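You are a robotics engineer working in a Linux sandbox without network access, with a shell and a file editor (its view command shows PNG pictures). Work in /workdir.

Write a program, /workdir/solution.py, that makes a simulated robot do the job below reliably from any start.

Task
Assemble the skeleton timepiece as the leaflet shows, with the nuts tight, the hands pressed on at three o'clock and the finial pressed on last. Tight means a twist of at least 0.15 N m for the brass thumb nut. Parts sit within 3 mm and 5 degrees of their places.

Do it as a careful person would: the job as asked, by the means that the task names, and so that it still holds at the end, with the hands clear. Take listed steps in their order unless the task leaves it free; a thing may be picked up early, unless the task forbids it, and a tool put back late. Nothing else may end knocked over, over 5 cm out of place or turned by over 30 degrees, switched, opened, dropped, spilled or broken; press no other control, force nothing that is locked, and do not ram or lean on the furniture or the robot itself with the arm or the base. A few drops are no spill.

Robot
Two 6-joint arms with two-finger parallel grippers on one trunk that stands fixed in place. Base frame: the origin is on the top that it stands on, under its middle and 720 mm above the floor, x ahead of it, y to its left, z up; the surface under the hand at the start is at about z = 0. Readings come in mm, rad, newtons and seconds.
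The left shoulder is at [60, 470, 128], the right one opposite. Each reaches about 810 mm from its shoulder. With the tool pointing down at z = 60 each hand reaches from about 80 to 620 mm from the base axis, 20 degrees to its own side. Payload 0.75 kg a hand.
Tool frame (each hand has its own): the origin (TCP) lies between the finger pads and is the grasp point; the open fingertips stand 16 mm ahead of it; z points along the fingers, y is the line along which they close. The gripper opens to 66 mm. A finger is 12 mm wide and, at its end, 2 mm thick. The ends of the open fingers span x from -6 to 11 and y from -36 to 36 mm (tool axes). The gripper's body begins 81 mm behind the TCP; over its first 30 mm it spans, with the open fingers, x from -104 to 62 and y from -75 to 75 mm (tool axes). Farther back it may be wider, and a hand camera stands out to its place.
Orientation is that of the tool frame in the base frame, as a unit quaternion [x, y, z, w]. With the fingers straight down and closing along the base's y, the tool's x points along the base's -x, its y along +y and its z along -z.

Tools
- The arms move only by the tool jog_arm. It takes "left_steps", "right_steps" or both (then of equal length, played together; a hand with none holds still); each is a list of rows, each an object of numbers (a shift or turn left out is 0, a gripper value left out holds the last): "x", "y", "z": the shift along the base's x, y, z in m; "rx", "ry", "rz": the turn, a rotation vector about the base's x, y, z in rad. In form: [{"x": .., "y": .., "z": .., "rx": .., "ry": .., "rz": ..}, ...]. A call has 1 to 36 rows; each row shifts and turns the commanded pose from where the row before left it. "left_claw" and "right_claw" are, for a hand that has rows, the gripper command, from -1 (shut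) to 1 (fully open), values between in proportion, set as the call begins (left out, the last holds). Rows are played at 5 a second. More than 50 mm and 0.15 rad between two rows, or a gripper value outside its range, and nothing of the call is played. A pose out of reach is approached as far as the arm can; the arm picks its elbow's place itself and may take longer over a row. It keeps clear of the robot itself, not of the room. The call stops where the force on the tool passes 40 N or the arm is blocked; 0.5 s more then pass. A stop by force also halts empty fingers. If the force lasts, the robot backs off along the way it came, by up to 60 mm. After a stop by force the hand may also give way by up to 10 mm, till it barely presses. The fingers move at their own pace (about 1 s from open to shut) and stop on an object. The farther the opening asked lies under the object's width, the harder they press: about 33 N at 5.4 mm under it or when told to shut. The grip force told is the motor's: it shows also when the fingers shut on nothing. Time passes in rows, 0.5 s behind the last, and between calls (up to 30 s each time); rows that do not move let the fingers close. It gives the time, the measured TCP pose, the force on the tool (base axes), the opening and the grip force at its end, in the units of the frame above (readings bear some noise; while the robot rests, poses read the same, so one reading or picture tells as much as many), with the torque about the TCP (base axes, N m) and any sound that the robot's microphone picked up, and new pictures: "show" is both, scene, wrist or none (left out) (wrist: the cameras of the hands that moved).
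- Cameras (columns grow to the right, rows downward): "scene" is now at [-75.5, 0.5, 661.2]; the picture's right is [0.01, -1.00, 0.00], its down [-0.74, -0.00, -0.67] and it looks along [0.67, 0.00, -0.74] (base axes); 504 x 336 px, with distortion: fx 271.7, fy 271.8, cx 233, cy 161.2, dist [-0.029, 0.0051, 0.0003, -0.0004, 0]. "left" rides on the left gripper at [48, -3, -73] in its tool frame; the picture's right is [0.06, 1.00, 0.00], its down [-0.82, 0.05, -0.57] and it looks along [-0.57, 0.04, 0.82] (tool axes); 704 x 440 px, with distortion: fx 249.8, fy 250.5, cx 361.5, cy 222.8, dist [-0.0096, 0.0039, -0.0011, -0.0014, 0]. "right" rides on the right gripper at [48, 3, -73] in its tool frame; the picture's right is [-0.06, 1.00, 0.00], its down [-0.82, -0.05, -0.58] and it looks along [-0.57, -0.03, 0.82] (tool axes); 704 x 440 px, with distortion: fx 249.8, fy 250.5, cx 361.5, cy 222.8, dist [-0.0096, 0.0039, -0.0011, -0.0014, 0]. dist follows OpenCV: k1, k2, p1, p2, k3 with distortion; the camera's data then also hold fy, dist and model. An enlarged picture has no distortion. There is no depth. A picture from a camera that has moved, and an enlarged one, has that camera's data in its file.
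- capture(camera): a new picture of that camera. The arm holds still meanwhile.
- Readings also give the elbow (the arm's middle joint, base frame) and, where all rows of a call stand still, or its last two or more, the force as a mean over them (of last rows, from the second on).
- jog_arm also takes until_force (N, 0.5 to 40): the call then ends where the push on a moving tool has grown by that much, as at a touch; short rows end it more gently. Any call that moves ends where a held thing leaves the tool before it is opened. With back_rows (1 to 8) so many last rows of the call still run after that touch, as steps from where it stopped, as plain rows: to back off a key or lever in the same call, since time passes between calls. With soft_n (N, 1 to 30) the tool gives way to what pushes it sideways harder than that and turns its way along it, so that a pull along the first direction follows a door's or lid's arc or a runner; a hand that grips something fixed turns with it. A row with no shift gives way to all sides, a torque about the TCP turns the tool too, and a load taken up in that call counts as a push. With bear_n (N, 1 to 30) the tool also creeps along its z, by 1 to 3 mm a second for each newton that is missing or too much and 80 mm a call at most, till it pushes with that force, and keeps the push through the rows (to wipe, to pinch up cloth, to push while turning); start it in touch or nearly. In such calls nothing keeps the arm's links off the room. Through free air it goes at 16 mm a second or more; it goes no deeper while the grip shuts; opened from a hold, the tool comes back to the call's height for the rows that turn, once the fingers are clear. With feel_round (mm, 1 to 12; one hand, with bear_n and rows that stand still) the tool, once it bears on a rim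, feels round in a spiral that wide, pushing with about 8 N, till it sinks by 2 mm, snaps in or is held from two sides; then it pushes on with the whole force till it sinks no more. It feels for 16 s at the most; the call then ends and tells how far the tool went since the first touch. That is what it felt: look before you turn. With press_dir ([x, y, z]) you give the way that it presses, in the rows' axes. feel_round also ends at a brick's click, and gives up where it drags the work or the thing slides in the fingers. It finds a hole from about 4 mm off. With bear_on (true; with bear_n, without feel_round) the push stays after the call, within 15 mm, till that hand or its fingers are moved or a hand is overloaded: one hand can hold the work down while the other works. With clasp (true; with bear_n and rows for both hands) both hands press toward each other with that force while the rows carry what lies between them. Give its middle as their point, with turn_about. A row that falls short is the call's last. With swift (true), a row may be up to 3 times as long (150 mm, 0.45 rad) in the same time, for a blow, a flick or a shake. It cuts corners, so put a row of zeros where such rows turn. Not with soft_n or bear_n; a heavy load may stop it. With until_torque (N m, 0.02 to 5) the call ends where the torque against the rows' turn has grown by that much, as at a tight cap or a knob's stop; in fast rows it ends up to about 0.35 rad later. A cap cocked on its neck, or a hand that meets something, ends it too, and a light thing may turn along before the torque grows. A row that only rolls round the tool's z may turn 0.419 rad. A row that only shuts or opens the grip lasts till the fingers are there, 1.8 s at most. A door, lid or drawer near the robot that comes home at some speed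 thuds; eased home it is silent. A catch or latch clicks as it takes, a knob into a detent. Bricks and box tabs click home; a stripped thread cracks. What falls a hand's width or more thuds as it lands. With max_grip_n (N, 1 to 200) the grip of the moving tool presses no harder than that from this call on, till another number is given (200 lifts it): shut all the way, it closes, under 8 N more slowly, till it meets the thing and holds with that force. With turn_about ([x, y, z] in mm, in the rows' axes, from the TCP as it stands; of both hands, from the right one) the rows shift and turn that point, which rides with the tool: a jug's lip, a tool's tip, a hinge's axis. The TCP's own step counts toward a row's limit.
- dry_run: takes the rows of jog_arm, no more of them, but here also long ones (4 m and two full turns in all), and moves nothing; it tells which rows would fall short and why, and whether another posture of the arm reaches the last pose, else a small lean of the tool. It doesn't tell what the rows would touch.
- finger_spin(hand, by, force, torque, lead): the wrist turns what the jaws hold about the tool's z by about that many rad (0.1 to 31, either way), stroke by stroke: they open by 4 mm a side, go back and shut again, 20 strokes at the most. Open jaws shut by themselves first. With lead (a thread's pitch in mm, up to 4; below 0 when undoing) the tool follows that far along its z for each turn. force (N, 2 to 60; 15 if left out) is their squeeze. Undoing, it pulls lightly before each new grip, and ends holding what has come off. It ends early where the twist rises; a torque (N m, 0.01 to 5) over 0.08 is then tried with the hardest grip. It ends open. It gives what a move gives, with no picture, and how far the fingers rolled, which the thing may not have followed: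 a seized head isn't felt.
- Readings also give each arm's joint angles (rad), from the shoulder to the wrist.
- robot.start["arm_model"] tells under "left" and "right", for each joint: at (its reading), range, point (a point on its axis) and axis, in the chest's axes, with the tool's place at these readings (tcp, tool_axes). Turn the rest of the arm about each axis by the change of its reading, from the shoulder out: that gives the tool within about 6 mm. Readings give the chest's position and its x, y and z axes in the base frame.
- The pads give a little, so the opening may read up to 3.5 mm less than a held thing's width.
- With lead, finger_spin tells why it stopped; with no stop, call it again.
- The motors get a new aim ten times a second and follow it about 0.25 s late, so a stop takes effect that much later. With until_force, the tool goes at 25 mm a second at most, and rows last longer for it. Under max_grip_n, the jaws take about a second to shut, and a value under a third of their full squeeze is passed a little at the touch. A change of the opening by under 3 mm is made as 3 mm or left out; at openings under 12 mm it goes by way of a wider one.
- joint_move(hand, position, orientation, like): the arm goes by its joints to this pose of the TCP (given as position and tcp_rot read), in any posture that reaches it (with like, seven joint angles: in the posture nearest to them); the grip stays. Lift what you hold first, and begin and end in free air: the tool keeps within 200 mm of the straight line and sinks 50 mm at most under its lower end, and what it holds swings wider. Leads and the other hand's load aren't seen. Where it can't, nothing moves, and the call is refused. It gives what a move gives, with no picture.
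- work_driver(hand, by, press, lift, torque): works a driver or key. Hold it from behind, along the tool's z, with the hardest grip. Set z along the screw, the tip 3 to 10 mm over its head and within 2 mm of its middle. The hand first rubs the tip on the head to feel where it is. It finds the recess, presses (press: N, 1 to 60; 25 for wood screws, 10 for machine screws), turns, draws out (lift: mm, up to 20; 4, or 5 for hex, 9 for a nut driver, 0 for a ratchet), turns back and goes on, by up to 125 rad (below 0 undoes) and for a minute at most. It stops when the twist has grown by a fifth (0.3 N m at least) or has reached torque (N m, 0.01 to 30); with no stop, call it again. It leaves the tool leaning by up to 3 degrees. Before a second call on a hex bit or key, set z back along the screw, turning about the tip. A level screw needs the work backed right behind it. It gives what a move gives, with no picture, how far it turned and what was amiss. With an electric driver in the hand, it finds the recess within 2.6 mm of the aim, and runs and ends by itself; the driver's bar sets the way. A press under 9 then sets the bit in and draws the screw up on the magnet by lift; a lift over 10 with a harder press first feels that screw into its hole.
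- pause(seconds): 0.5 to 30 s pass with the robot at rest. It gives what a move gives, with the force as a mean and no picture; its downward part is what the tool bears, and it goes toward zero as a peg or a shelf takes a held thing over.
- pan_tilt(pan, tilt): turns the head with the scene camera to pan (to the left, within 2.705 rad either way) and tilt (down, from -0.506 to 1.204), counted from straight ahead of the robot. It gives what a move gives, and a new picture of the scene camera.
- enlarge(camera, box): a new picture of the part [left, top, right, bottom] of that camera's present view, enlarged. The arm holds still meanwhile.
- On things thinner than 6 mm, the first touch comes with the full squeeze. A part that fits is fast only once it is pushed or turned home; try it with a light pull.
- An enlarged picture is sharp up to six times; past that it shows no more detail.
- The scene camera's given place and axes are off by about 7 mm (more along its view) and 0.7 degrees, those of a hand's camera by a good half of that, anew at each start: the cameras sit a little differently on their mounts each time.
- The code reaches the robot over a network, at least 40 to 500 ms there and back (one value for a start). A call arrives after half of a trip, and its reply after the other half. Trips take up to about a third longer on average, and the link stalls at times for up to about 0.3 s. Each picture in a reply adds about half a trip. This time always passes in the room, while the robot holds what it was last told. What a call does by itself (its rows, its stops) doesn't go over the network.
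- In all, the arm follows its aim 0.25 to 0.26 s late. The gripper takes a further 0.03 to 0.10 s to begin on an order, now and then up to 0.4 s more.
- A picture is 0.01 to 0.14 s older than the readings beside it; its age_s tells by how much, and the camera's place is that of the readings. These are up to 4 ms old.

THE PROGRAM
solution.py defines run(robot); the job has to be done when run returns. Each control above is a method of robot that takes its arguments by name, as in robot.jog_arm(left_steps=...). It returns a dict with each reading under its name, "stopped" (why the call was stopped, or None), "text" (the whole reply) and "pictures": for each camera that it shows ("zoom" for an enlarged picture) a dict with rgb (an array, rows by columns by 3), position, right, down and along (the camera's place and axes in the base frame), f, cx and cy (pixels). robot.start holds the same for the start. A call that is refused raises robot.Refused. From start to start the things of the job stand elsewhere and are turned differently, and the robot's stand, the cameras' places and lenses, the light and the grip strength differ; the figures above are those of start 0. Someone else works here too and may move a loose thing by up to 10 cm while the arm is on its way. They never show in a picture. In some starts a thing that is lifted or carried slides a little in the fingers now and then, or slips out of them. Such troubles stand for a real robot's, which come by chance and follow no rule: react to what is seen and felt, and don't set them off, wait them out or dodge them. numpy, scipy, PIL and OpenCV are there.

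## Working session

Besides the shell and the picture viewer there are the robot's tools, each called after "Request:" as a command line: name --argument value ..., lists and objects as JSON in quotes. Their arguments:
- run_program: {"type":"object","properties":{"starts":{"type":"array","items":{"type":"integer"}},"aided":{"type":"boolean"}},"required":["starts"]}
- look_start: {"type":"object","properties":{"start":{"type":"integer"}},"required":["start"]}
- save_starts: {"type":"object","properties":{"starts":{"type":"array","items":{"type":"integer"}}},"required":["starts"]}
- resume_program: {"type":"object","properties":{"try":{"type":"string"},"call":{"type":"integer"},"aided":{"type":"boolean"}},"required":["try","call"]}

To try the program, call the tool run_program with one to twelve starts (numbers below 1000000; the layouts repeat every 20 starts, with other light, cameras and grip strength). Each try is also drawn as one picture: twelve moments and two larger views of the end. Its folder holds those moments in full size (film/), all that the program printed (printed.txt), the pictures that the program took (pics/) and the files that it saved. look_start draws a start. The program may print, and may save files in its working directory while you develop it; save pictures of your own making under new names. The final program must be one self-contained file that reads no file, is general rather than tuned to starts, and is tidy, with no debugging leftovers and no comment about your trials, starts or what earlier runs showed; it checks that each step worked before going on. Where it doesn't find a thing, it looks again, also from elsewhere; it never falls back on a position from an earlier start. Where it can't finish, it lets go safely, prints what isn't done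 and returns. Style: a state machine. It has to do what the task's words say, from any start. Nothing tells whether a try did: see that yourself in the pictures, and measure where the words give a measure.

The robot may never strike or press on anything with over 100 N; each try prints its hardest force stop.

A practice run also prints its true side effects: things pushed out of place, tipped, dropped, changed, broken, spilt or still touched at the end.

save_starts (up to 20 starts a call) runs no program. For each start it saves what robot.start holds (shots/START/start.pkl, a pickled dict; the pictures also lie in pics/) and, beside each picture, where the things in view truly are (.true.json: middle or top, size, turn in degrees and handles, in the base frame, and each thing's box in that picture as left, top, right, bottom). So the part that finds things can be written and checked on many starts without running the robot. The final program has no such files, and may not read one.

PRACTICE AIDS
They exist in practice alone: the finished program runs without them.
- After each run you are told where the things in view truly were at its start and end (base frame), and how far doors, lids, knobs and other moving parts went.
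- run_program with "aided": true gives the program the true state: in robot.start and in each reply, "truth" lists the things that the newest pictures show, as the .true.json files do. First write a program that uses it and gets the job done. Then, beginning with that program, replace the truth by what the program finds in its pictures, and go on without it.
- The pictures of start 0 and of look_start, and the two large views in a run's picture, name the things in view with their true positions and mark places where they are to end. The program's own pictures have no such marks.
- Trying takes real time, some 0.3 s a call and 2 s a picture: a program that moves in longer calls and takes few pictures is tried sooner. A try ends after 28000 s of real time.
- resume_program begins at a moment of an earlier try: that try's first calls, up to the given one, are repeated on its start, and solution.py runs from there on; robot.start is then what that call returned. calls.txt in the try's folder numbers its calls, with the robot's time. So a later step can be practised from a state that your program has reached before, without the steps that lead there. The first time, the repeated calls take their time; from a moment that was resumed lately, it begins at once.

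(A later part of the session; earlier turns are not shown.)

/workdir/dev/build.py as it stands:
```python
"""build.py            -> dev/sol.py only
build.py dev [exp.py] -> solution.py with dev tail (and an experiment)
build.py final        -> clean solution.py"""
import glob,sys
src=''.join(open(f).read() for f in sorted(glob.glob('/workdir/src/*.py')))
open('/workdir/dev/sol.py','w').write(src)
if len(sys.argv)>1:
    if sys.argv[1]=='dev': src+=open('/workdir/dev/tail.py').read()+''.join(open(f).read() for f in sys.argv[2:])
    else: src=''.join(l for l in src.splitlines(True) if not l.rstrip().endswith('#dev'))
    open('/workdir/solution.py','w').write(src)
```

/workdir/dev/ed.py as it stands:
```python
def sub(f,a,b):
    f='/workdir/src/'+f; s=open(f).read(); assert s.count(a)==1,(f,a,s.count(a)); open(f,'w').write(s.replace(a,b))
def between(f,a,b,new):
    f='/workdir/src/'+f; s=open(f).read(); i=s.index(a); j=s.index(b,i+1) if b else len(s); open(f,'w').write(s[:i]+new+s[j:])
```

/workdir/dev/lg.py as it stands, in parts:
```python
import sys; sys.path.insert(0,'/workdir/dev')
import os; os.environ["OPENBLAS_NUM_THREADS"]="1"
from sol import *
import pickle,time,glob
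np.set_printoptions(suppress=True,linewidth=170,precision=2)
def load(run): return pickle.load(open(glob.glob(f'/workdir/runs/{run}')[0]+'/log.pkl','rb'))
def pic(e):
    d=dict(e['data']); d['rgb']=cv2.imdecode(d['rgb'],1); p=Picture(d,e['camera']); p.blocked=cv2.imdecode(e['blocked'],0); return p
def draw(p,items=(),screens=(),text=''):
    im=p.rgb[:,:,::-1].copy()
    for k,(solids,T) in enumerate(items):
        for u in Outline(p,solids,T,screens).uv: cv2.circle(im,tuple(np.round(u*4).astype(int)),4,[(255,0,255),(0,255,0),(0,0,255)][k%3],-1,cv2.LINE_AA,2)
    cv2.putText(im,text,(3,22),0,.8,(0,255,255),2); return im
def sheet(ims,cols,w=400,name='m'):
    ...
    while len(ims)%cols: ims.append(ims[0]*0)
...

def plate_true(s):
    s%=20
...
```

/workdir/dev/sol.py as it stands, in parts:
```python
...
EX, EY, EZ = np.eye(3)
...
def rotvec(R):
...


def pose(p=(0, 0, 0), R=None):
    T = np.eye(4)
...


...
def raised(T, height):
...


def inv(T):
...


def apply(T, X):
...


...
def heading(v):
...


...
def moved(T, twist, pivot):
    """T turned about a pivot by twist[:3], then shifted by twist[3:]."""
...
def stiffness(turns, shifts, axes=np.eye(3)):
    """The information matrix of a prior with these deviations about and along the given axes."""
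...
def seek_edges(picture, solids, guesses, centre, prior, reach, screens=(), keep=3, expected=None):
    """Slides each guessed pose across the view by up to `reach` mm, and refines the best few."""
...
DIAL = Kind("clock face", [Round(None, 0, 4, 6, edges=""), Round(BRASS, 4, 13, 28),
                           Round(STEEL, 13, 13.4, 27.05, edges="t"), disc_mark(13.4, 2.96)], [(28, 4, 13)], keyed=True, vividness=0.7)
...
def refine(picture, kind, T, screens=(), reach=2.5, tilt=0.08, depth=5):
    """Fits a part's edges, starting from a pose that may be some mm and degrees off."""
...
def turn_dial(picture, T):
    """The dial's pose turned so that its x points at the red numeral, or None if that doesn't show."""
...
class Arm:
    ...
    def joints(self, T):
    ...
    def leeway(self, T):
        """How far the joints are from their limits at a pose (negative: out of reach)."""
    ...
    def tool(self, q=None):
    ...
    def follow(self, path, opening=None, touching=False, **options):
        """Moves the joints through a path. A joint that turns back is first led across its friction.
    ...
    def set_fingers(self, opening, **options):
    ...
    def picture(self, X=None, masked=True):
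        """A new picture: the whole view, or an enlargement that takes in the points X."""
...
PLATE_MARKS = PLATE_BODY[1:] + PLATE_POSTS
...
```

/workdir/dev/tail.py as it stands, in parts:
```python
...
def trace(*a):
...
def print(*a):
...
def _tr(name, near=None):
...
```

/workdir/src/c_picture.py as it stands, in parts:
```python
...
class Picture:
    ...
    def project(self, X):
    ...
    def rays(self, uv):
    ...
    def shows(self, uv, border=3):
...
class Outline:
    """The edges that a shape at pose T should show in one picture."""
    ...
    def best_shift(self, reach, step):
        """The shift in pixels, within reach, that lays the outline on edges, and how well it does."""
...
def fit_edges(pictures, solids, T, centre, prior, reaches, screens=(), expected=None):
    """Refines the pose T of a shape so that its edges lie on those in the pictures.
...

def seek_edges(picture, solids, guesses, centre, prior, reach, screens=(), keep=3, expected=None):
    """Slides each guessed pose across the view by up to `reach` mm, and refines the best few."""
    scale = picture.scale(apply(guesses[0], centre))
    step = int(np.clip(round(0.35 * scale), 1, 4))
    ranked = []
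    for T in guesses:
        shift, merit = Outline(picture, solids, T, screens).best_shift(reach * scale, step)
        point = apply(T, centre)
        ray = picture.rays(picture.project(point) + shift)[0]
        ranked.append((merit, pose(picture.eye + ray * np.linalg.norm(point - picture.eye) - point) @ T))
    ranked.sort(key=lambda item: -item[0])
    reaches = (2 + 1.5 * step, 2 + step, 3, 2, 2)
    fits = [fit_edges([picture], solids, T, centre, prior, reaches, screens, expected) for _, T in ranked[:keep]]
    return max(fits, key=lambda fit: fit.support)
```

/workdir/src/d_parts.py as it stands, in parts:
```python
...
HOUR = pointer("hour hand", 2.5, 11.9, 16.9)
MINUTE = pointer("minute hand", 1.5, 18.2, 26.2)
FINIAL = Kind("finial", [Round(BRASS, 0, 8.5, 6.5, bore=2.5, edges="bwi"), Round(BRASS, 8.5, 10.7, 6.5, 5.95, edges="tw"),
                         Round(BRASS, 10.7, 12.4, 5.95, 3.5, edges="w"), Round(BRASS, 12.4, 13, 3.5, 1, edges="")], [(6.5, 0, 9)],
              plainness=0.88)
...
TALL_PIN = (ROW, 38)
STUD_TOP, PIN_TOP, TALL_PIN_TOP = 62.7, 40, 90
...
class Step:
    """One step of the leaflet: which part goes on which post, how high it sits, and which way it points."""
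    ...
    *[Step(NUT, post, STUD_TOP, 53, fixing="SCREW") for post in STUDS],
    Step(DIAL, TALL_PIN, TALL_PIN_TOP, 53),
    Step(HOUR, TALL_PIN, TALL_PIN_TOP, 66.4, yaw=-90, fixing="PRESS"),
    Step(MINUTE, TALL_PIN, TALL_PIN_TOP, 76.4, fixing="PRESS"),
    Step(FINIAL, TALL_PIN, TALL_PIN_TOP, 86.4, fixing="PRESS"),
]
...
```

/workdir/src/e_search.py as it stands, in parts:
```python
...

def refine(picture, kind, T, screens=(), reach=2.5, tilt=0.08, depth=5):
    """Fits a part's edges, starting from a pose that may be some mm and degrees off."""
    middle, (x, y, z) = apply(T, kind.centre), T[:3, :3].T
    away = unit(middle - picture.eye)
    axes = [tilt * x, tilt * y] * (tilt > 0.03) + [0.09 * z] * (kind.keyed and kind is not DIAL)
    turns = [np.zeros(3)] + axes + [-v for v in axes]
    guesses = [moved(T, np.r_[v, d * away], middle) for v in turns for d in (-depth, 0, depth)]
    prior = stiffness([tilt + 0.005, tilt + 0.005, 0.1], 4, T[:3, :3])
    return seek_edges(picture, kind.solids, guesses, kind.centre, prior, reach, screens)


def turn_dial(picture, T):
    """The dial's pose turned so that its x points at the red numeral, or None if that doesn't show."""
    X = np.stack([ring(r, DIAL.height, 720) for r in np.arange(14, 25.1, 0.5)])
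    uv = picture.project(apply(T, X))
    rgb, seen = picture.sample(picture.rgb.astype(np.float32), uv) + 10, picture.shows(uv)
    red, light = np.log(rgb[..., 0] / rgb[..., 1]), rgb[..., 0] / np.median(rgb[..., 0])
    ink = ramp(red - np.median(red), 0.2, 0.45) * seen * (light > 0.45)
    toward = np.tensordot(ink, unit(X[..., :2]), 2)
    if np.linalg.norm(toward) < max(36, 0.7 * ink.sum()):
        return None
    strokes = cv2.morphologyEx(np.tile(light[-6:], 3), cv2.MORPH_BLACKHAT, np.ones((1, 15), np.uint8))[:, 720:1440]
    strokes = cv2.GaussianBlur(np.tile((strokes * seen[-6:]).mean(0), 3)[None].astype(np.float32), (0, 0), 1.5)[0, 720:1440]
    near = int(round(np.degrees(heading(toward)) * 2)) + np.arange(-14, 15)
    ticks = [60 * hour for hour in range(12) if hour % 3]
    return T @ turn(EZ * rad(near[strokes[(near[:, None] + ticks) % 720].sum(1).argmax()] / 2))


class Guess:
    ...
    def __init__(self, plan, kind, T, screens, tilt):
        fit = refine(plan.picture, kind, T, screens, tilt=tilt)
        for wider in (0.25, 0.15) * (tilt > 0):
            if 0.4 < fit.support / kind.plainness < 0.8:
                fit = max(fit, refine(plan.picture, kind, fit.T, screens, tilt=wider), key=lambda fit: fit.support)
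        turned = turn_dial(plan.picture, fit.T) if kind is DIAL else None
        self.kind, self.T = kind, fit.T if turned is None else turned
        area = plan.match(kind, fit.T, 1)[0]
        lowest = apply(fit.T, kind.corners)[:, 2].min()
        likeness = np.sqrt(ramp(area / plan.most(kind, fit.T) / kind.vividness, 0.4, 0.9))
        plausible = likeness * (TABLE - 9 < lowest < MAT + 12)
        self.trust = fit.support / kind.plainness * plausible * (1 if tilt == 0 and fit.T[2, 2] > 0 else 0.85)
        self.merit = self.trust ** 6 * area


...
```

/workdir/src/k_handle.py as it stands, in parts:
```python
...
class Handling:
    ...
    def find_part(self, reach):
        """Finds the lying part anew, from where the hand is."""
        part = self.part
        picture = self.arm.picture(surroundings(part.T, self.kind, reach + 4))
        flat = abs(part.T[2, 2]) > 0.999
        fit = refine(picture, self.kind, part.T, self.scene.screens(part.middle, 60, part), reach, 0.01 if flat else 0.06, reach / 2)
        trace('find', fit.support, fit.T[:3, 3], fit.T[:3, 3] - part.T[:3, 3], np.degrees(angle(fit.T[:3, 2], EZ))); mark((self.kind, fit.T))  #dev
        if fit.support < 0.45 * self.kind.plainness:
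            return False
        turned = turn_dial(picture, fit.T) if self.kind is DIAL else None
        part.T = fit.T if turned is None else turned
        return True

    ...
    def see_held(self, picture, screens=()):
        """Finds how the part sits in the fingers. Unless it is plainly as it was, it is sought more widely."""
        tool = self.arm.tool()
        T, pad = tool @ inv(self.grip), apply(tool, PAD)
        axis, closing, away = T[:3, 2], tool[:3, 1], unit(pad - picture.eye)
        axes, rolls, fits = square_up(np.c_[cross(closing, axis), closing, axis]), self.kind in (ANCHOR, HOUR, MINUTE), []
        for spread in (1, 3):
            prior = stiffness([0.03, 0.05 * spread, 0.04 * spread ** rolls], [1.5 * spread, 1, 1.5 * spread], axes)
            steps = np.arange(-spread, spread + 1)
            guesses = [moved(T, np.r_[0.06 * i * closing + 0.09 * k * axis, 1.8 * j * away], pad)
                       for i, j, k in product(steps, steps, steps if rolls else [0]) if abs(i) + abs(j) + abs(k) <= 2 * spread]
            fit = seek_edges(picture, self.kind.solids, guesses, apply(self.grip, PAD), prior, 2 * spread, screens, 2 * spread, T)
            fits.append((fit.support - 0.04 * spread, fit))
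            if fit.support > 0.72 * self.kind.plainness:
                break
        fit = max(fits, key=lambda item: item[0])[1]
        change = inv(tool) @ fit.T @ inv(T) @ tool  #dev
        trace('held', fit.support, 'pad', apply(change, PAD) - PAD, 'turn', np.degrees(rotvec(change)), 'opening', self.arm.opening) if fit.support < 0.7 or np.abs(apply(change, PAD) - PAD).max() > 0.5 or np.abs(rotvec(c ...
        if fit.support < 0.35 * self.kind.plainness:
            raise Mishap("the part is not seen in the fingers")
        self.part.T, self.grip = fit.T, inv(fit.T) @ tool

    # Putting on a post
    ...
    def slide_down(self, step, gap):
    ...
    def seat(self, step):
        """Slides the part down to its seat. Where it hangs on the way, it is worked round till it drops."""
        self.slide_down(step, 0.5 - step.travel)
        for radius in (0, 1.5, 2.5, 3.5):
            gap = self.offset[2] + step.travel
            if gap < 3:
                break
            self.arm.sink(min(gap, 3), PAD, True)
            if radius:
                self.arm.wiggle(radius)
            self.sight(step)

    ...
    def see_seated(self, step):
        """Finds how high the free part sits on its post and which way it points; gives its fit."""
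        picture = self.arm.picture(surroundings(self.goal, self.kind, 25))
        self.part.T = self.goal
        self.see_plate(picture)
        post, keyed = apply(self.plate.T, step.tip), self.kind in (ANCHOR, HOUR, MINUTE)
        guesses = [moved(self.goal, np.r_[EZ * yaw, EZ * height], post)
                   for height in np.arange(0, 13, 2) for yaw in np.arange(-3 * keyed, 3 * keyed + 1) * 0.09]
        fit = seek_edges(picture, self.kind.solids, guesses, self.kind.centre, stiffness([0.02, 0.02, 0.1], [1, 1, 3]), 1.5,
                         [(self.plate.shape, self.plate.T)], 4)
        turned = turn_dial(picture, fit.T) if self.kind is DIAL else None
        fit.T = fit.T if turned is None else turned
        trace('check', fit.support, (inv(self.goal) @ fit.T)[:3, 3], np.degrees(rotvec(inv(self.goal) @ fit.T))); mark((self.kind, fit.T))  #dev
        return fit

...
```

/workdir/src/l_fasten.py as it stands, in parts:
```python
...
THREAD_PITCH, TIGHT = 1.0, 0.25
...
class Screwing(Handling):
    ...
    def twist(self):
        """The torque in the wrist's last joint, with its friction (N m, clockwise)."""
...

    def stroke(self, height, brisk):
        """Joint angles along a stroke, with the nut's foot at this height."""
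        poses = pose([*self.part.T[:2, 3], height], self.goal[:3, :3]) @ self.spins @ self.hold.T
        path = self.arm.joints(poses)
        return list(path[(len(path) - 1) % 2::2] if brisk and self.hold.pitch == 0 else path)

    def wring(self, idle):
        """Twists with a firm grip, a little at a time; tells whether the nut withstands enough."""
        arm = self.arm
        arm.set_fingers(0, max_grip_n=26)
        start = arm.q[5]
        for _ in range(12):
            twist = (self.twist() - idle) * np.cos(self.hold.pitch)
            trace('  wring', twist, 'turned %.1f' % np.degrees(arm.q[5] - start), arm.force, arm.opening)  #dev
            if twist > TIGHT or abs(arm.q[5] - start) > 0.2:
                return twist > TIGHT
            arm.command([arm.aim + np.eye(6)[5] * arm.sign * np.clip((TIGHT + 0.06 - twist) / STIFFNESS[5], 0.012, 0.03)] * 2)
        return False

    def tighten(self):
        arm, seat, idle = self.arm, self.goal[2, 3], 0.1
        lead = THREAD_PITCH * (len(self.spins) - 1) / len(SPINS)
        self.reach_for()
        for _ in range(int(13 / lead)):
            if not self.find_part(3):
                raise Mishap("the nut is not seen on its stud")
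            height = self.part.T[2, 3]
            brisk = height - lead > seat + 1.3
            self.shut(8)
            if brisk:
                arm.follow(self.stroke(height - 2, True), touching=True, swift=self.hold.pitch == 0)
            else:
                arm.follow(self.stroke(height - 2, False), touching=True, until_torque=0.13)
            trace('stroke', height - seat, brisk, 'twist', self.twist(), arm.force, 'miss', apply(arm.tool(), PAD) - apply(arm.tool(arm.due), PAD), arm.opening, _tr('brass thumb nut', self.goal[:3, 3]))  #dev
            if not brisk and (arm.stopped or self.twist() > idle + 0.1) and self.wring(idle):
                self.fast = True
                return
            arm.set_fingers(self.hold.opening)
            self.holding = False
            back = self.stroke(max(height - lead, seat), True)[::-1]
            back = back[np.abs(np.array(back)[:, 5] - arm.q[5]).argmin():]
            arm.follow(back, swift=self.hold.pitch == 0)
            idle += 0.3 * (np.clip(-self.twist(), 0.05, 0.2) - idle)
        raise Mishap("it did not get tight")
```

```bash
cd /workdir/dev && cat > t20.py <<'EOF'
from lg import *
import sol
sol.trace=print; sol.mark=lambda *a:0
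L={e['call']:e for e in load('031_start3')}
import gzip
o=pickle.load(gzip.open('/workdir/runs/031_start3/snap_664.pkl'))
T0=[p['T'] for p in o['scout']['scene']['parts'] if p['kind'][1]=='clock face'][0]
for c,T,reach in ((667,T0,14),(669,L[667]['marks'][0][1],4)):
    p=pic(L[c]); print(c,'dist',np.linalg.norm(p.eye-T[:3,3]))
    t=time.time(); fit=refine(p,DIAL,T,(),reach,0.06,reach/2); print(' ',fit.support,fit.T[:3,3],np.degrees(fit.T[2,:2]),time.time()-t)
    for tilt,depth in ((0.06,3.5),(0.1,5),(0.06,2)):
        f=refine(p,DIAL,fit.T,(),3,tilt,depth); U=turn_dial(p,f.T); print('   again',tilt,depth,f.support,f.T[:3,3],np.degrees(f.T[2,:2]),np.degrees(heading(U[:3,0]))-90)
for c in (674,677,679,683,689,691):
    p=pic(L[c]); T=[m[1] for m in L[c]['marks'] if m[0]=='clock face'][0]; U=turn_dial(p,T)
    P=[m[1] for m in L[c]['marks'] if m[0]=='plate']
    print(c,np.degrees(heading(T[:3,0]))-90,None if U is None else np.degrees(heading(U[:3,0]))-90,P and np.degrees(heading(P[0][:3,0])),[t['yaw'] for t in L[c]['truth'] if t['name']=='clock face'])
for c in (695,698,701):
    p=pic(L[c]); P=[m[1] for m in L[c]['marks'] if m[0]=='plate'][0]; goal=P@pose([-22,38,49])
    guesses=[raised(goal,h) for h in np.arange(0,13,2)]
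    fit=seek_edges(p,DIAL.solids,guesses,DIAL.centre,stiffness([0.02, 0.02, 0.1], [1, 1, 3]), 1.5,[(PLATE_MARKS,P)],4)
    U=turn_dial(p,fit.T); print(c,fit.support,(inv(goal)@fit.T)[:3,3],None if U is None else np.degrees(rotvec(inv(goal)@U)))
EOF
python build.py && python t20.py; cat ../runs/031_start3/snaps.txt
```

```text
667 dist 160.2290542194642
  0.46894400862420094 [ 414.85 -382.3     6.73] [-3.35 -8.04] 0.10633444786071777
   again 0.06 3.5 0.9039420726200625 [ 413.5  -379.87   11.63] [ -5.09 -10.72] -205.83842313580715
   again 0.1 5 0.9038841184672588 [ 413.49 -379.87   11.63] [ -5.11 -10.72] -206.20565923155579
   again 0.06 2 0.9061693104741395 [ 413.5  -379.88   11.62] [ -5.2  -10.65] -205.83769030468727
669 dist 122.12792367561279
  0.4195879036850889 [ 414.45 -381.26   10.02] [ -3.57 -10.8 ] 0.08887314796447754
   again 0.06 3.5 0.8806561568419897 [ 413.55 -380.07   11.87] [ -5.11 -10.69] -206.20771817184027
   again 0.1 5 0.880040471720736 [ 413.55 -380.08   11.87] [ -5.1  -10.68] -206.19368086701013
   again 0.06 2 0.8796149433984874 [ 413.55 -380.07   11.87] [ -5.11 -10.69] -206.20802430574543
674 -206.44817395928925 -209.39470524323303 [] [152.0]
677 -90.5087427913804 -93.50874376076942 -0.1003293561724066 [-93.0]
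679 -89.97492969109963 -92.9752816319025 -0.20657459076233553 [-93.0]
683 -90.77783446545854 -93.77909757033335 -0.21227216108559904 [-94.0]
689 -90.476015042617 -94.47591606245251 -0.2063951466393419 [-94.0]
691 -90.3516662032251 -95.35360541726516 -0.19714683738445415 [-95.0]
695 0.48353386653500685 [-0.08  0.22 -0.49] [-0.5  -0.54 -3.25]
698 0.8453828150403356 [-0.41  0.77  0.73] [-0.11  0.53 -3.52]
701 0.8789890402717657 [ 0.63  1.18 -1.09] [-0.06  0.47 -3.52]
489 align 10
525 choose 11
536 align 11
559 screw 11
664 choose 12
674 align 12
```

```bash
cd /workdir/dev && python - <<'EOF'
from ed import *
sub('d_parts.py','''    Step(DIAL, TALL_PIN, TALL_PIN_TOP, 53),
    Step(HOUR, TALL_PIN, TALL_PIN_TOP, 66.4, yaw=-90, fixing="PRESS"),
    Step(MINUTE, TALL_PIN, TALL_PIN_TOP, 76.4, fixing="PRESS"),
    Step(FINIAL, TALL_PIN, TALL_PIN_TOP, 86.4, fixing="PRESS"),''','''    Step(DIAL, TALL_PIN, TALL_PIN_TOP, 49, mouth=4),
    Step(HOUR, TALL_PIN, TALL_PIN_TOP, 62.4, yaw=-90, fixing="PRESS"),
    Step(MINUTE, TALL_PIN, TALL_PIN_TOP, 72.4, fixing="PRESS"),
    Step(FINIAL, TALL_PIN, TALL_PIN_TOP, 82.4, fixing="PRESS"),''')
between('c_picture.py','def seek_edges(',None,'''def seek_edges(picture, solids, guesses, centre, prior, reach, screens=(), keep=3, expected=None, enough=0.7):
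    """Slides each guessed pose across the view by up to `reach` mm, and refines the best few.

    A fit with less than `enough` support is tried again a little nearer and farther.
    """
    scale = picture.scale(apply(guesses[0], centre))
    step = int(np.clip(round(0.35 * scale), 1, 4))
    ranked = []
    for T in guesses:
        shift, merit = Outline(picture, solids, T, screens).best_shift(reach * scale, step)
        point = apply(T, centre)
        ray = picture.rays(picture.project(point) + shift)[0]
        ranked.append((merit, pose(picture.eye + ray * np.linalg.norm(point - picture.eye) - point) @ T))
    ranked.sort(key=lambda item: -item[0])
    reaches = (2 + 1.5 * step, 2 + step, 3, 2, 2)
    fits = [fit_edges([picture], solids, T, centre, prior, reaches, screens, expected) for _, T in ranked[:keep]]
    best = max(fits, key=lambda fit: fit.support)
    if best.support >= enough:
        return best
    guesses = [pose((best.pivot - picture.eye) * share) @ best.T for share in (-0.036, -0.024, -0.012, 0.012, 0.024, 0.036)]
    other = seek_edges(picture, solids, guesses, centre, prior, 1.5, screens, 3, expected, 0)
    return other if other.support > best.support + 0.05 else best


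''')
sub('e_search.py','''def refine(picture, kind, T, screens=(), reach=2.5, tilt=0.08, depth=5):''','''def refine(picture, kind, T, screens=(), reach=2.5, tilt=0.08, depth=5, enough=0.0):''')
sub('e_search.py','''    return seek_edges(picture, kind.solids, guesses, kind.centre, prior, reach, screens)
''','''    return seek_edges(picture, kind.solids, guesses, kind.centre, prior, reach, screens, enough=enough)
''')
sub('k_handle.py','''reach, 0.01 if flat else 0.06, reach / 2)
''','''reach, 0.01 if flat else 0.06, reach / 2, 0.7)
''')
# the dial's turn
between('e_search.py','def turn_dial(','    X = np.stack','''def turn_dial(picture, kind, T):
    """A dial's pose turned so that its x points at the red numeral, if that shows. Other parts are left as they are."""
    if kind is not DIAL:
        return T
''')
sub('e_search.py','''    if np.linalg.norm(toward) < max(36, 0.7 * ink.sum()):
        return None
''','''    if np.linalg.norm(toward) < max(36, 0.7 * ink.sum()):
        return T
''')
sub('e_search.py','''        turned = turn_dial(plan.picture, fit.T) if kind is DIAL else None
        self.kind, self.T = kind, fit.T if turned is None else turned
''','''        self.kind, self.T = kind, turn_dial(plan.picture, kind, fit.T)
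''')
sub('k_handle.py','''        turned = turn_dial(picture, fit.T) if self.kind is DIAL else None
        part.T = fit.T if turned is None else turned
''','''        part.T = turn_dial(picture, self.kind, fit.T)
''')
sub('k_handle.py','''        turned = turn_dial(picture, fit.T) if self.kind is DIAL else None
        fit.T = fit.T if turned is None else turned
''','''        fit.T = turn_dial(picture, self.kind, fit.T)
''')
sub('k_handle.py','''        self.part.T, self.grip = fit.T, inv(fit.T) @ tool
''','''        self.part.T = turn_dial(picture, self.kind, fit.T)
        self.grip = inv(self.part.T) @ tool
''')
sub('k_handle.py','''for height in np.arange(0, 13, 2) for yaw''','''for height in np.arange(-2, 13, 2) for yaw''')
sub('k_handle.py','''        self.slide_down(step, 0.5 - step.travel)
        for radius''','''        self.slide_down(step, 0.5 - step.travel)
        self.point(step)
        for radius''')
between('l_fasten.py','    def stroke(self','    def tighten','''    def stroke(self, height, brisk):
        """Joint angles along a stroke, with the nut's foot at this height."""
        poses = pose([*self.part.T[:2, 3], height], self.goal[:3, :3]) @ self.spins @ self.hold.T
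        path = self.arm.joints(poses)
        return list(path[(len(path) - 1) % 2::2] if brisk and self.hold.pitch == 0 else path)

    def wring(self, idle):
        """Twists with a firm grip, a little at a time; tells whether the nut withstands enough."""
        arm = self.arm
        arm.set_fingers(0, max_grip_n=26)
        start, twists = arm.tool(), [0]
        while np.linalg.norm(rotvec(arm.tool(arm.due) @ inv(start))) < 0.35:
            twists.append((self.twist() - idle) / np.cos(self.hold.pitch))
            trace('  wring', twists[-1], 'turned', np.degrees(rotvec(arm.tool() @ inv(start))), arm.force, arm.opening, _tr('brass thumb nut', self.goal[:3, 3]))  #dev
            if np.mean(twists[-2:]) > TIGHT:
                return True
            T = moved(arm.tool(arm.due), np.r_[-EZ * (0.03 if twists[-1] < TIGHT - 0.08 else 0.015), 0, 0, 0], self.part.middle)
            if arm.leeway(T) < 0.02:
                break
            arm.follow([arm.joints(T)] * 2, touching=True)
        return False

''')
sub('l_fasten.py',"touching=True, swift=self.hold.pitch == 0)","touching=True, swift=True)")
sub('l_fasten.py',"arm.follow(back, swift=self.hold.pitch == 0)","arm.follow(back, swift=True)")
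EOF
grep -n "turn_dial" ../src/*.py | cut -c1-120; sed -i 's/^_keep = .*/_keep = LEAFLET[:11] + LEAFLET[14:] + [LEAFLET[13]]/; /self.point(step)/d' e_press.py; sed -i 's/turn_dial(p,/turn_dial(p,DIAL,/g; s/reach,0.06,reach\/2)/reach,0.06,reach\/2,0.7)/; s/np.arange(0,13,2)/np.arange(-2,13,2)/' t20.py; python build.py dev e_press.py; python t20.py | grep -v again
```

```text
../src/e_search.py:169:def turn_dial(picture, kind, T):
../src/e_search.py:196:        self.kind, self.T = kind, turn_dial(plan.picture, kind, fit.T)
../src/k_handle.py:36:        part.T = turn_dial(picture, self.kind, fit.T)
../src/k_handle.py:92:        self.part.T = turn_dial(picture, self.kind, fit.T)
../src/k_handle.py:231:        fit.T = turn_dial(picture, self.kind, fit.T)
667 dist 160.2290542194642
  0.9020351436003319 [ 413.49 -379.87   11.64] [ -5.16 -10.68] 0.1858816146850586
669 dist 122.12792367561279
  0.8817926078209245 [ 413.55 -380.07   11.87] [ -5.08 -10.69] 0.17118382453918457
674 -206.44817395928925 -209.39470524323303 [] [152.0]
677 -90.5087427913804 -93.50874376076942 -0.1003293561724066 [-93.0]
679 -89.97492969109963 -92.9752816319025 -0.20657459076233553 [-93.0]
683 -90.77783446545854 -93.77909757033335 -0.21227216108559904 [-94.0]
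689 -90.476015042617 -94.47591606245251 -0.2063951466393419 [-94.0]
691 -90.3516662032251 -95.35360541726516 -0.19714683738445415 [-95.0]
695 0.8295497260266815 [ 0.5   0.95 -1.07] [-0.12  0.86 -3.51]
698 0.8453828150403356 [-0.41  0.77  0.73] [-0.11  0.53 -3.52]
701 0.8835917339658703 [ 0.7   1.25 -1.17] [-0.02  0.44 -3.51]
```

Request:
resume_program --try "024_start3" --call 489 --aided true

```text
start 3: the program ran to its end; ended at 863 s after 195 calls; force stops 1, the hardest at 40 N; side effects: ck hour is still touched; picture: runs/032_start3/film.png
truly, at the start (base frame, mm): mainspring barrel middle [521.0, 343.0, 32.0], turned 81.0 degrees; center wheel middle [361.0, 331.0, 32.0], turned -102.0 degrees; third wheel middle [440.0, 265.0, 32.0], turned -180.0 degrees; fourth wheel middle [468.0, 183.0, 32.0], turned 139.0 degrees; escape wheel middle [234.0, 163.0, 32.0], turned -163.0 degrees; pallet anchor middle [346.0, 191.0, 32.0], turned 37.0 degrees; brass pillar middle [306.0, 335.0, 33.0], turned -90.0 degrees; brass pillar middle [211.0, 112.0, 33.0], turned 12.0 degrees; bridge bar middle [281.0, 0.0, 24.0], turned -90.0 degrees; clock face middle [412.0, -378.0, 18.0], turned 155.0 degrees; bell stem middle [448.0, -209.0, 35.0], turned 77.0 degrees; steel bell middle [481.0, -270.0, 20.0], turned -90.0 degrees; brass thumb nut middle [326.0, -190.0, 17.0], turned -90.0 degrees; brass thumb nut middle [326.0, -260.0, 17.0], turned -90.0 degrees; brass thumb nut middle [316.0, -330.0, 17.0], turned -90.0 degrees; short hour pointer middle [366.0, -209.0, 15.0], turned 63.0 degrees
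truly, at the end (base frame, mm): mainspring barrel middle [394.0, 73.0, 58.0], turned 11.0 degrees; center wheel middle [395.0, 36.0, 58.0], turned -118.0 degrees; third wheel middle [394.0, 2.0, 58.0], turned -24.0 degrees; fourth wheel middle [394.0, -28.0, 58.0], turned 101.0 degrees; escape wheel middle [394.0, -54.0, 58.0], turned 0.0 degrees; pallet anchor middle [395.0, -74.0, 58.0], turned -90.0 degrees; brass pillar middle [395.0, -107.0, 59.0], turned -76.0 degrees; brass pillar middle [394.0, 117.0, 59.0], turned 148.0 degrees; bridge bar middle [395.0, 4.0, 85.0], turned -90.0 degrees; clock face middle [394.0, 36.0, 92.0], turned -90.0 degrees; bell stem middle [455.0, -51.0, 61.0], turned 71.0 degrees; steel bell middle [455.0, -52.0, 78.0], turned -51.0 degrees; brass thumb nut middle [325.0, -261.0, 17.0], turned -90.0 degrees; brass thumb nut middle [315.0, -331.0, 17.0], turned -90.0 degrees; short hour pointer middle [395.0, 31.0, 104.0], turned -83.0 degrees; timepiece back plate middle [417.0, -1.0, 68.0], turned -90.0 degrees
#684 step 13, press: stopped in row 2 (right hand): the force on the tool passed its limit at 40 N (the readings are from after the stop); the commanded pose is now the measured one
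#684 calls 684 pictures 58 robot time 863.2 wall 1159 cpu 46
```

```bash
cd /workdir && sed -n '/#52[0-9] ==/,$p' runs/032_start3/trace.txt | cut -c1-230
```

```text
#521 == clock face right final cost 2.58 pitch 20 h 7.33
#525 find 0.92 [413. -377.8 12.4] [-0.2 -1.3 -0.2] 12.06
#527 find 0.89 [413.2 -378.3 12.4] [0.2 -0.5 0. ] 12.09
#532 shut 53.50 56 [-0.3 0.1 -0.2] [3.5 1.5 0.3]
#534 held 0.90 pad [-2.2 -0.1 0.7] turn [1.7 -0. -0.6] opening 50.80
#537 plate 0.96 112 [-0.3 -2.1 2.8] [0. -0.9 -0.2]
#537 offset [3.1 1.9 17.4] tilt [-0.2 1. -0.3] [12.3 18.6 4.3]
#539 plate 0.97 93 [-0.2 0.3 -0.8] [-0. -0.8 -0.2]
#539 offset [-0.6 -1.1 6.6] tilt [0.1 -0.1 0. ] [12.2 17.3 3.2]
#541 offset [-0.3 -0.6 6.3] tilt [0.3 -0.1 -0.4] [-8.1 -12.7 -4. ]
#543 offset [0.2 0.5 6.6] tilt [0.5 -0.3 -0.2] [2.3 2.6 1.4]
#545 offset [0.1 -0.2 -2.2] tilt [-0.3 0.1 -0.2] [-6.6 -11.1 0.3]
#545 stir
#547 offset [0.2 1. -10.6] tilt [-0.8 0.2 -0.1] [1.1 1.3 1.3]
#549 plate 0.67 138 [0.6 0.2 -0.9] [0.1 -0.4 -0.3]
#549 offset [0.2 0.7 -32. ] tilt [0.2 -0.4 0.1] [11. 17.6 1.9]
#551 offset [-0.1 0.8 -33.9] tilt [-0. -0.3 0.1] [-2.3 -2.5 1.1]
#554 offset [-0. 0.6 -37.7] tilt [-0.6 -0.1 0. ] [10. 15.8 -1.1]
#558 check 0.85 [-0. 1.2 -1.7] [-0.1 0.5 -0. ]
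#559 == hour hand right final cost 10.02 pitch -20 h 9.00
#562 find 0.87 [368.6 -213.3 10.2] [0. -0.1 1.4] 0.24
#564 find 0.82 [368.6 -213.6 10.1] [0. -0.3 -0.1] 0.29
#566 shut 10.50 12.40 [-0.3 -0.4 -0.7] [1.5 0.8 3.5]
#568 held 0.71 pad [0.1 -0.1 0.4] turn [-0. -4.1 -0. ] opening 10.50
#571 plate 0.87 229 [-0.4 0.5 -0.9] [-0.1 -0.1 -0.4]
#571 offset [-0. 0.5 20.9] tilt [-0.3 -0.1 0.5] [8.6 16.4 3.1]
#573 offset [-0. 0.3 7.1] tilt [-0.4 0.6 -0.1] [7.9 13.9 2.5]
#575 offset [0.5 0.3 -5.7] tilt [-0.8 -0.6 -0.1] [-1.5 -3.6 1.8]
#577 offset [0.2 0.3 -26. ] tilt [0.2 -0. 0.2] [8.2 15.5 0.9]
#578 push 4 moved [0.5 0.1 0.1] force [5.1 6.3 0.6] torque [-0.5 -0.6 -1.3] gap 1.57 [([397.0, 33.0, 106.0], -80.0, 6)]
#580 offset [-0.1 0.7 -26.6] tilt [-0.6 1. -0.3] [11.4 15.5 4.2]
#580 push 8 moved [-0.5 0.2 -0.3] force [11.4 15.5 4.2] torque [-0.4 -0.9 0.7] gap 1.02 [([397.0, 33.0, 106.0], -81.0, 5)]
#581 push 12 moved [-0.3 -0.1 -0.8] force [6.1 4.6 4.1] torque [3.6 -3. 1.8] gap 1.02 [([396.0, 32.0, 105.0], -82.0, 2)]
#583 held 0.75 pad [1.5 -0. -0.2] turn [-0. -0.1 0. ] opening 10.50
#583 offset [-0.6 0.2 -27.2] tilt [-1.7 1.5 -0.9] [6.5 4.6 7.6]
#583 push 16 moved [-1.9 -0.6 -1.4] force [6.5 4.6 7.6] torque [4.5 -4.3 2.5] gap 0.42 [([396.0, 32.0, 105.0], -83.0, 1)]
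#584 sound ['heard: snap'] {'heard': 'snap'}
#584 push 20 moved [-2.3 -1.5 -3. ] force [13.4 16.5 13.2] torque [4.1 -4.2 2.1] gap 0.42 [([396.0, 32.0, 104.0], -84.0, 1)]
#586 held 0.83 pad [6. -0.1 -1.8] turn [0. 4.3 -0. ] opening 10.50
#586 offset [0.1 0.5 -27.7] tilt [0.3 3.5 -1.7] [12. 10. 16.3]
#586 push 24 moved [-5.9 -2.8 -6.3] force [12. 10. 16.3] torque [4.6 -4.5 1.6] gap -0.07 [([396.0, 32.0, 104.0], -84.0, 2)]
#587 push 28 moved [-5.6 -3.3 -6. ] force [8.2 3. 16.5] torque [5.1 -6.2 2. ] gap -0.07 [([396.0, 32.0, 104.0], -84.0, 2)]
#589 held 0.82 pad [0.7 -0.1 -0.2] turn [0. 0.3 -0.1] opening 10.50
#589 offset [-0.1 0.5 -27.4] tilt [-0.1 4. -2.1] [15.6 16.4 25.2]
#589 push 32 moved [-6.7 -3.5 -6.1] force [15.6 16.4 25.2] torque [3.2 -5.5 1.8] gap 0.25 [([396.0, 32.0, 104.0], -84.0, 2)]
#597 eased moved [-6.2 -3.8 -6.2] force [1.7 3.3 -5. ]
#598 relaxed moved [-6.3 -3.9 -6.2] force [8. 17. 0.]
#600 offset [0.4 0.5 -27.3] tilt [3. 2.3 -0.7] [7.3 12.4 -6.5]
#600 pull moved [-6.9 -3.6 -6.4] force [7.3 12.4 -6.5] gap 0.32 [([396.0, 32.0, 104.0], -84.0, 0)]
#602 offset [0.4 0.5 -27.4] tilt [2.9 2.1 -0.7] [0.8 0.3 -13.6]
#602 pull moved [-7.1 -3.6 -6.4] force [0.8 0.3 -13.6] gap 0.25 [([396.0, 32.0, 104.0], -84.0, 0)]
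#604 again moved [-6.7 -3.9 -6.2] force [7.3 9.5 18.2]
#609 plate 0.57 77 [-0.4 -0.5 0.5] [-0.2 -0.2 -0.3]
#609 check 0.87 [-0.1 -0. -0.3] [0.1 -0.2 6. ]
#613 find 0.85 [401.3 38.2 98. ] [0.1 -0.1 0.1] 0.90
#615 find 0.79 [401.2 38.2 97.9] [-0.2 -0. -0.1] 1.08
#623 shut 10.80 12.40 [0.7 0.3 -1.4] [-1.3 -1.5 0.2]
#624 held 0.71 pad [0.8 -0.1 0.5] turn [0. 0.1 0. ] opening 10.80
#624 offset [-0.3 -0.4 -28.3] tilt [-0.1 -1. 6.5] [-1.3 -1.5 0.2]
#626 held 0.70 pad [0.2 -0. 0.3] turn [-0. 0.1 -0. ] opening 10.50
#626 offset [-0.2 0.1 -28. ] tilt [-0.1 0.2 -0.3] [-7.2 -14.2 -1. ]
#627 push 4 moved [0.7 -0.2 0.3] force [-2. -8. 1.4] torque [0.5 -1.7 1.2] gap -0.38 [([396.0, 32.0, 104.0], -84.0, 0)]
#629 offset [-0.3 -0.1 -27.9] tilt [-0.4 0.4 -0.8] [-1.1 -7.6 6.2]
#629 push 8 moved [-0.3 -0.3 0.1] force [-1.1 -7.6 6.2] torque [1.8 -2.8 1.8] gap -0.30 [([396.0, 32.0, 104.0], -84.0, 0)]
#630 push 12 moved [0.5 -0.4 0.1] force [7.4 8.6 14.2] torque [-0.7 -1.4 -0.2] gap -0.30 [([396.0, 32.0, 104.0], -84.0, 0)]
#632 offset [-0.6 0. -28.1] tilt [-1.8 0.9 -1.4] [0.2 -6. 12.9]
#632 push 16 moved [-0.6 -0.1 -0.2] force [0.2 -6. 12.9] torque [3.5 -3.3 0.6] gap -0.48 [([396.0, 32.0, 104.0], -84.0, 0)]
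#633 push 20 moved [-0.8 -1.3 -3.2] force [9.3 8.2 19.7] torque [1.1 -2.4 0. ] gap -0.48 [([396.0, 32.0, 104.0], -84.0, 0)]
#635 held 0.78 pad [2.2 -0.1 -2.3] turn [-0. -3. -0.2] opening 10.50
#635 offset [-1.3 -0.3 -28.5] tilt [-5.3 -0.5 -1.4] [6.1 3.3 21.7]
#635 push 24 moved [-1.9 -1. -3.5] force [6.1 3.3 21.7] torque [2.4 -3.4 0. ] gap -0.92 [([396.0, 32.0, 104.0], -84.0, 1)]
#636 push 28 moved [-1.1 -1.5 -3.6] force [10.3 8.6 26.5] torque [1.2 -3.7 1.5] gap -0.92 [([395.0, 32.0, 104.0], -84.0, 1)]
#638 offset [-1.5 -0.3 -28.5] tilt [-5.9 -0.1 -1.6] [7.8 2.6 28. ]
#638 push 32 moved [-2.4 -1.2 -3.7] force [7.8 2.6 28. ] torque [3.9 -5.3 1.7] gap -0.94 [([395.0, 32.0, 104.0], -84.0, 1)]
#646 eased moved [-1.5 -1.2 -3.9] force [3. 4. 4.9]
#647 relaxed moved [-1.5 -1. -3.8] force [-11.1 -18.1 -0.3]
#649 offset [-1.1 -0.5 -28.4] tilt [-4. -2.1 -1.1] [7.7 14. -0.9]
#649 pull moved [-2.6 -1.3 -3.8] force [7.7 14. -0.9] gap -0.84 [([395.0, 32.0, 104.0], -84.0, 0)]
#651 offset [-1.1 -0.5 -28.4] tilt [-4. -2. -1.2] [3.2 3.6 -5.2]
#651 pull moved [-2.6 -1.2 -3.8] force [3.2 3.6 -5.2] gap -0.77 [([395.0, 32.0, 104.0], -84.0, 0)]
#653 again moved [-1.8 -1.3 -3.8] force [9.7 12.7 19.5]
#658 check 0.83 [0.1 -0.3 -0.2] [-0.3 -0.1 6.2]
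#662 find 0.85 [400.7 38. 97.8] [-0.2 -0.4 -0.1] 1.07
#664 find 0.78 [400.7 37.8 97.7] [-0. -0.2 -0.1] 1.52
#670 shut 10.80 12.40 [-0.6 0. 0.7] [-5.9 -11.8 0.6]
#671 held 0.72 pad [0.9 -0.1 0.7] turn [-0. 0. -0.] opening 10.80
#671 offset [-0.4 -0.3 -28. ] tilt [-0.9 -1. 6.5] [-5.9 -11.8 0.6]
#673 offset [-0.3 -0.1 -27.8] tilt [0.2 0. 0.2] [10.2 16.6 2.5]
#674 push 4 moved [1.1 0. 0.3] force [-0.5 -6.4 -6. ] torque [1.9 -2.6 1.3] gap -0.18 [([395.0, 32.0, 104.0], -84.0, 0)]
#676 offset [-0.4 -0.1 -27.8] tilt [-0.5 0.6 -0.3] [8.8 12.9 7. ]
#676 push 8 moved [-0.2 0.1 0. ] force [8.8 12.9 7. ] torque [-1.3 -1.2 0.3] gap -0.23 [([395.0, 32.0, 104.0], -83.0, 0)]
#677 push 12 moved [0.9 -0.2 0.1] force [11.7 14.2 8.8] torque [0.3 -2.2 2. ] gap -0.23 [([395.0, 32.0, 104.0], -84.0, 0)]
#679 offset [-0.5 -0. -27.8] tilt [-1.3 1. -0.8] [5.5 2.9 8.3]
#679 push 16 moved [-0.5 -0.2 -0.1] force [5.5 2.9 8.3] torque [3.6 -3.6 0.6] gap -0.21 [([395.0, 31.0, 104.0], -83.0, 0)]
#680 push 20 moved [0.3 -0.6 -0. ] force [16.1 21.2 16. ] torque [-1.4 -1.5 0.2] gap -0.21 [([395.0, 31.0, 104.0], -83.0, 1)]
#682 held 0.74 pad [0.6 -0. 0. ] turn [-0. -0.2 -0. ] opening 10.50
#682 offset [-0.8 -0. -28.1] tilt [-2.5 1.4 -1.2] [10.1 7.9 16.2]
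#682 push 24 moved [-1.2 -0.8 -0.4] force [10.1 7.9 16.2] torque [4.8 -5.3 0.9] gap -0.45 [([395.0, 31.0, 104.0], -84.0, 1)]
#683 push 28 moved [-0.5 -1.1 -0.1] force [5.6 -1.7 16.1] torque [5.3 -6. 2. ] gap -0.45 [([395.0, 31.0, 104.0], -84.0, 1)]
#684 !! stopped jog_arm stopped in row 2 (right hand): the force on the tool passed its limit at 40 N (the readings are from after the stop); the commanded pose is now the me
#684 !! step 13, press: stopped in row 2 (right hand): the force on the tool passed its limit at 40 N (the readings are from after the stop); the commanded pose is now the measured one
#684 !! calls 684 pictures 58 robot time 863.20 wall 1159 cpu 46
```

```bash
cd /workdir/dev && python v2.py 032_start3 625 690 4 470
```

```text
(no output)
```

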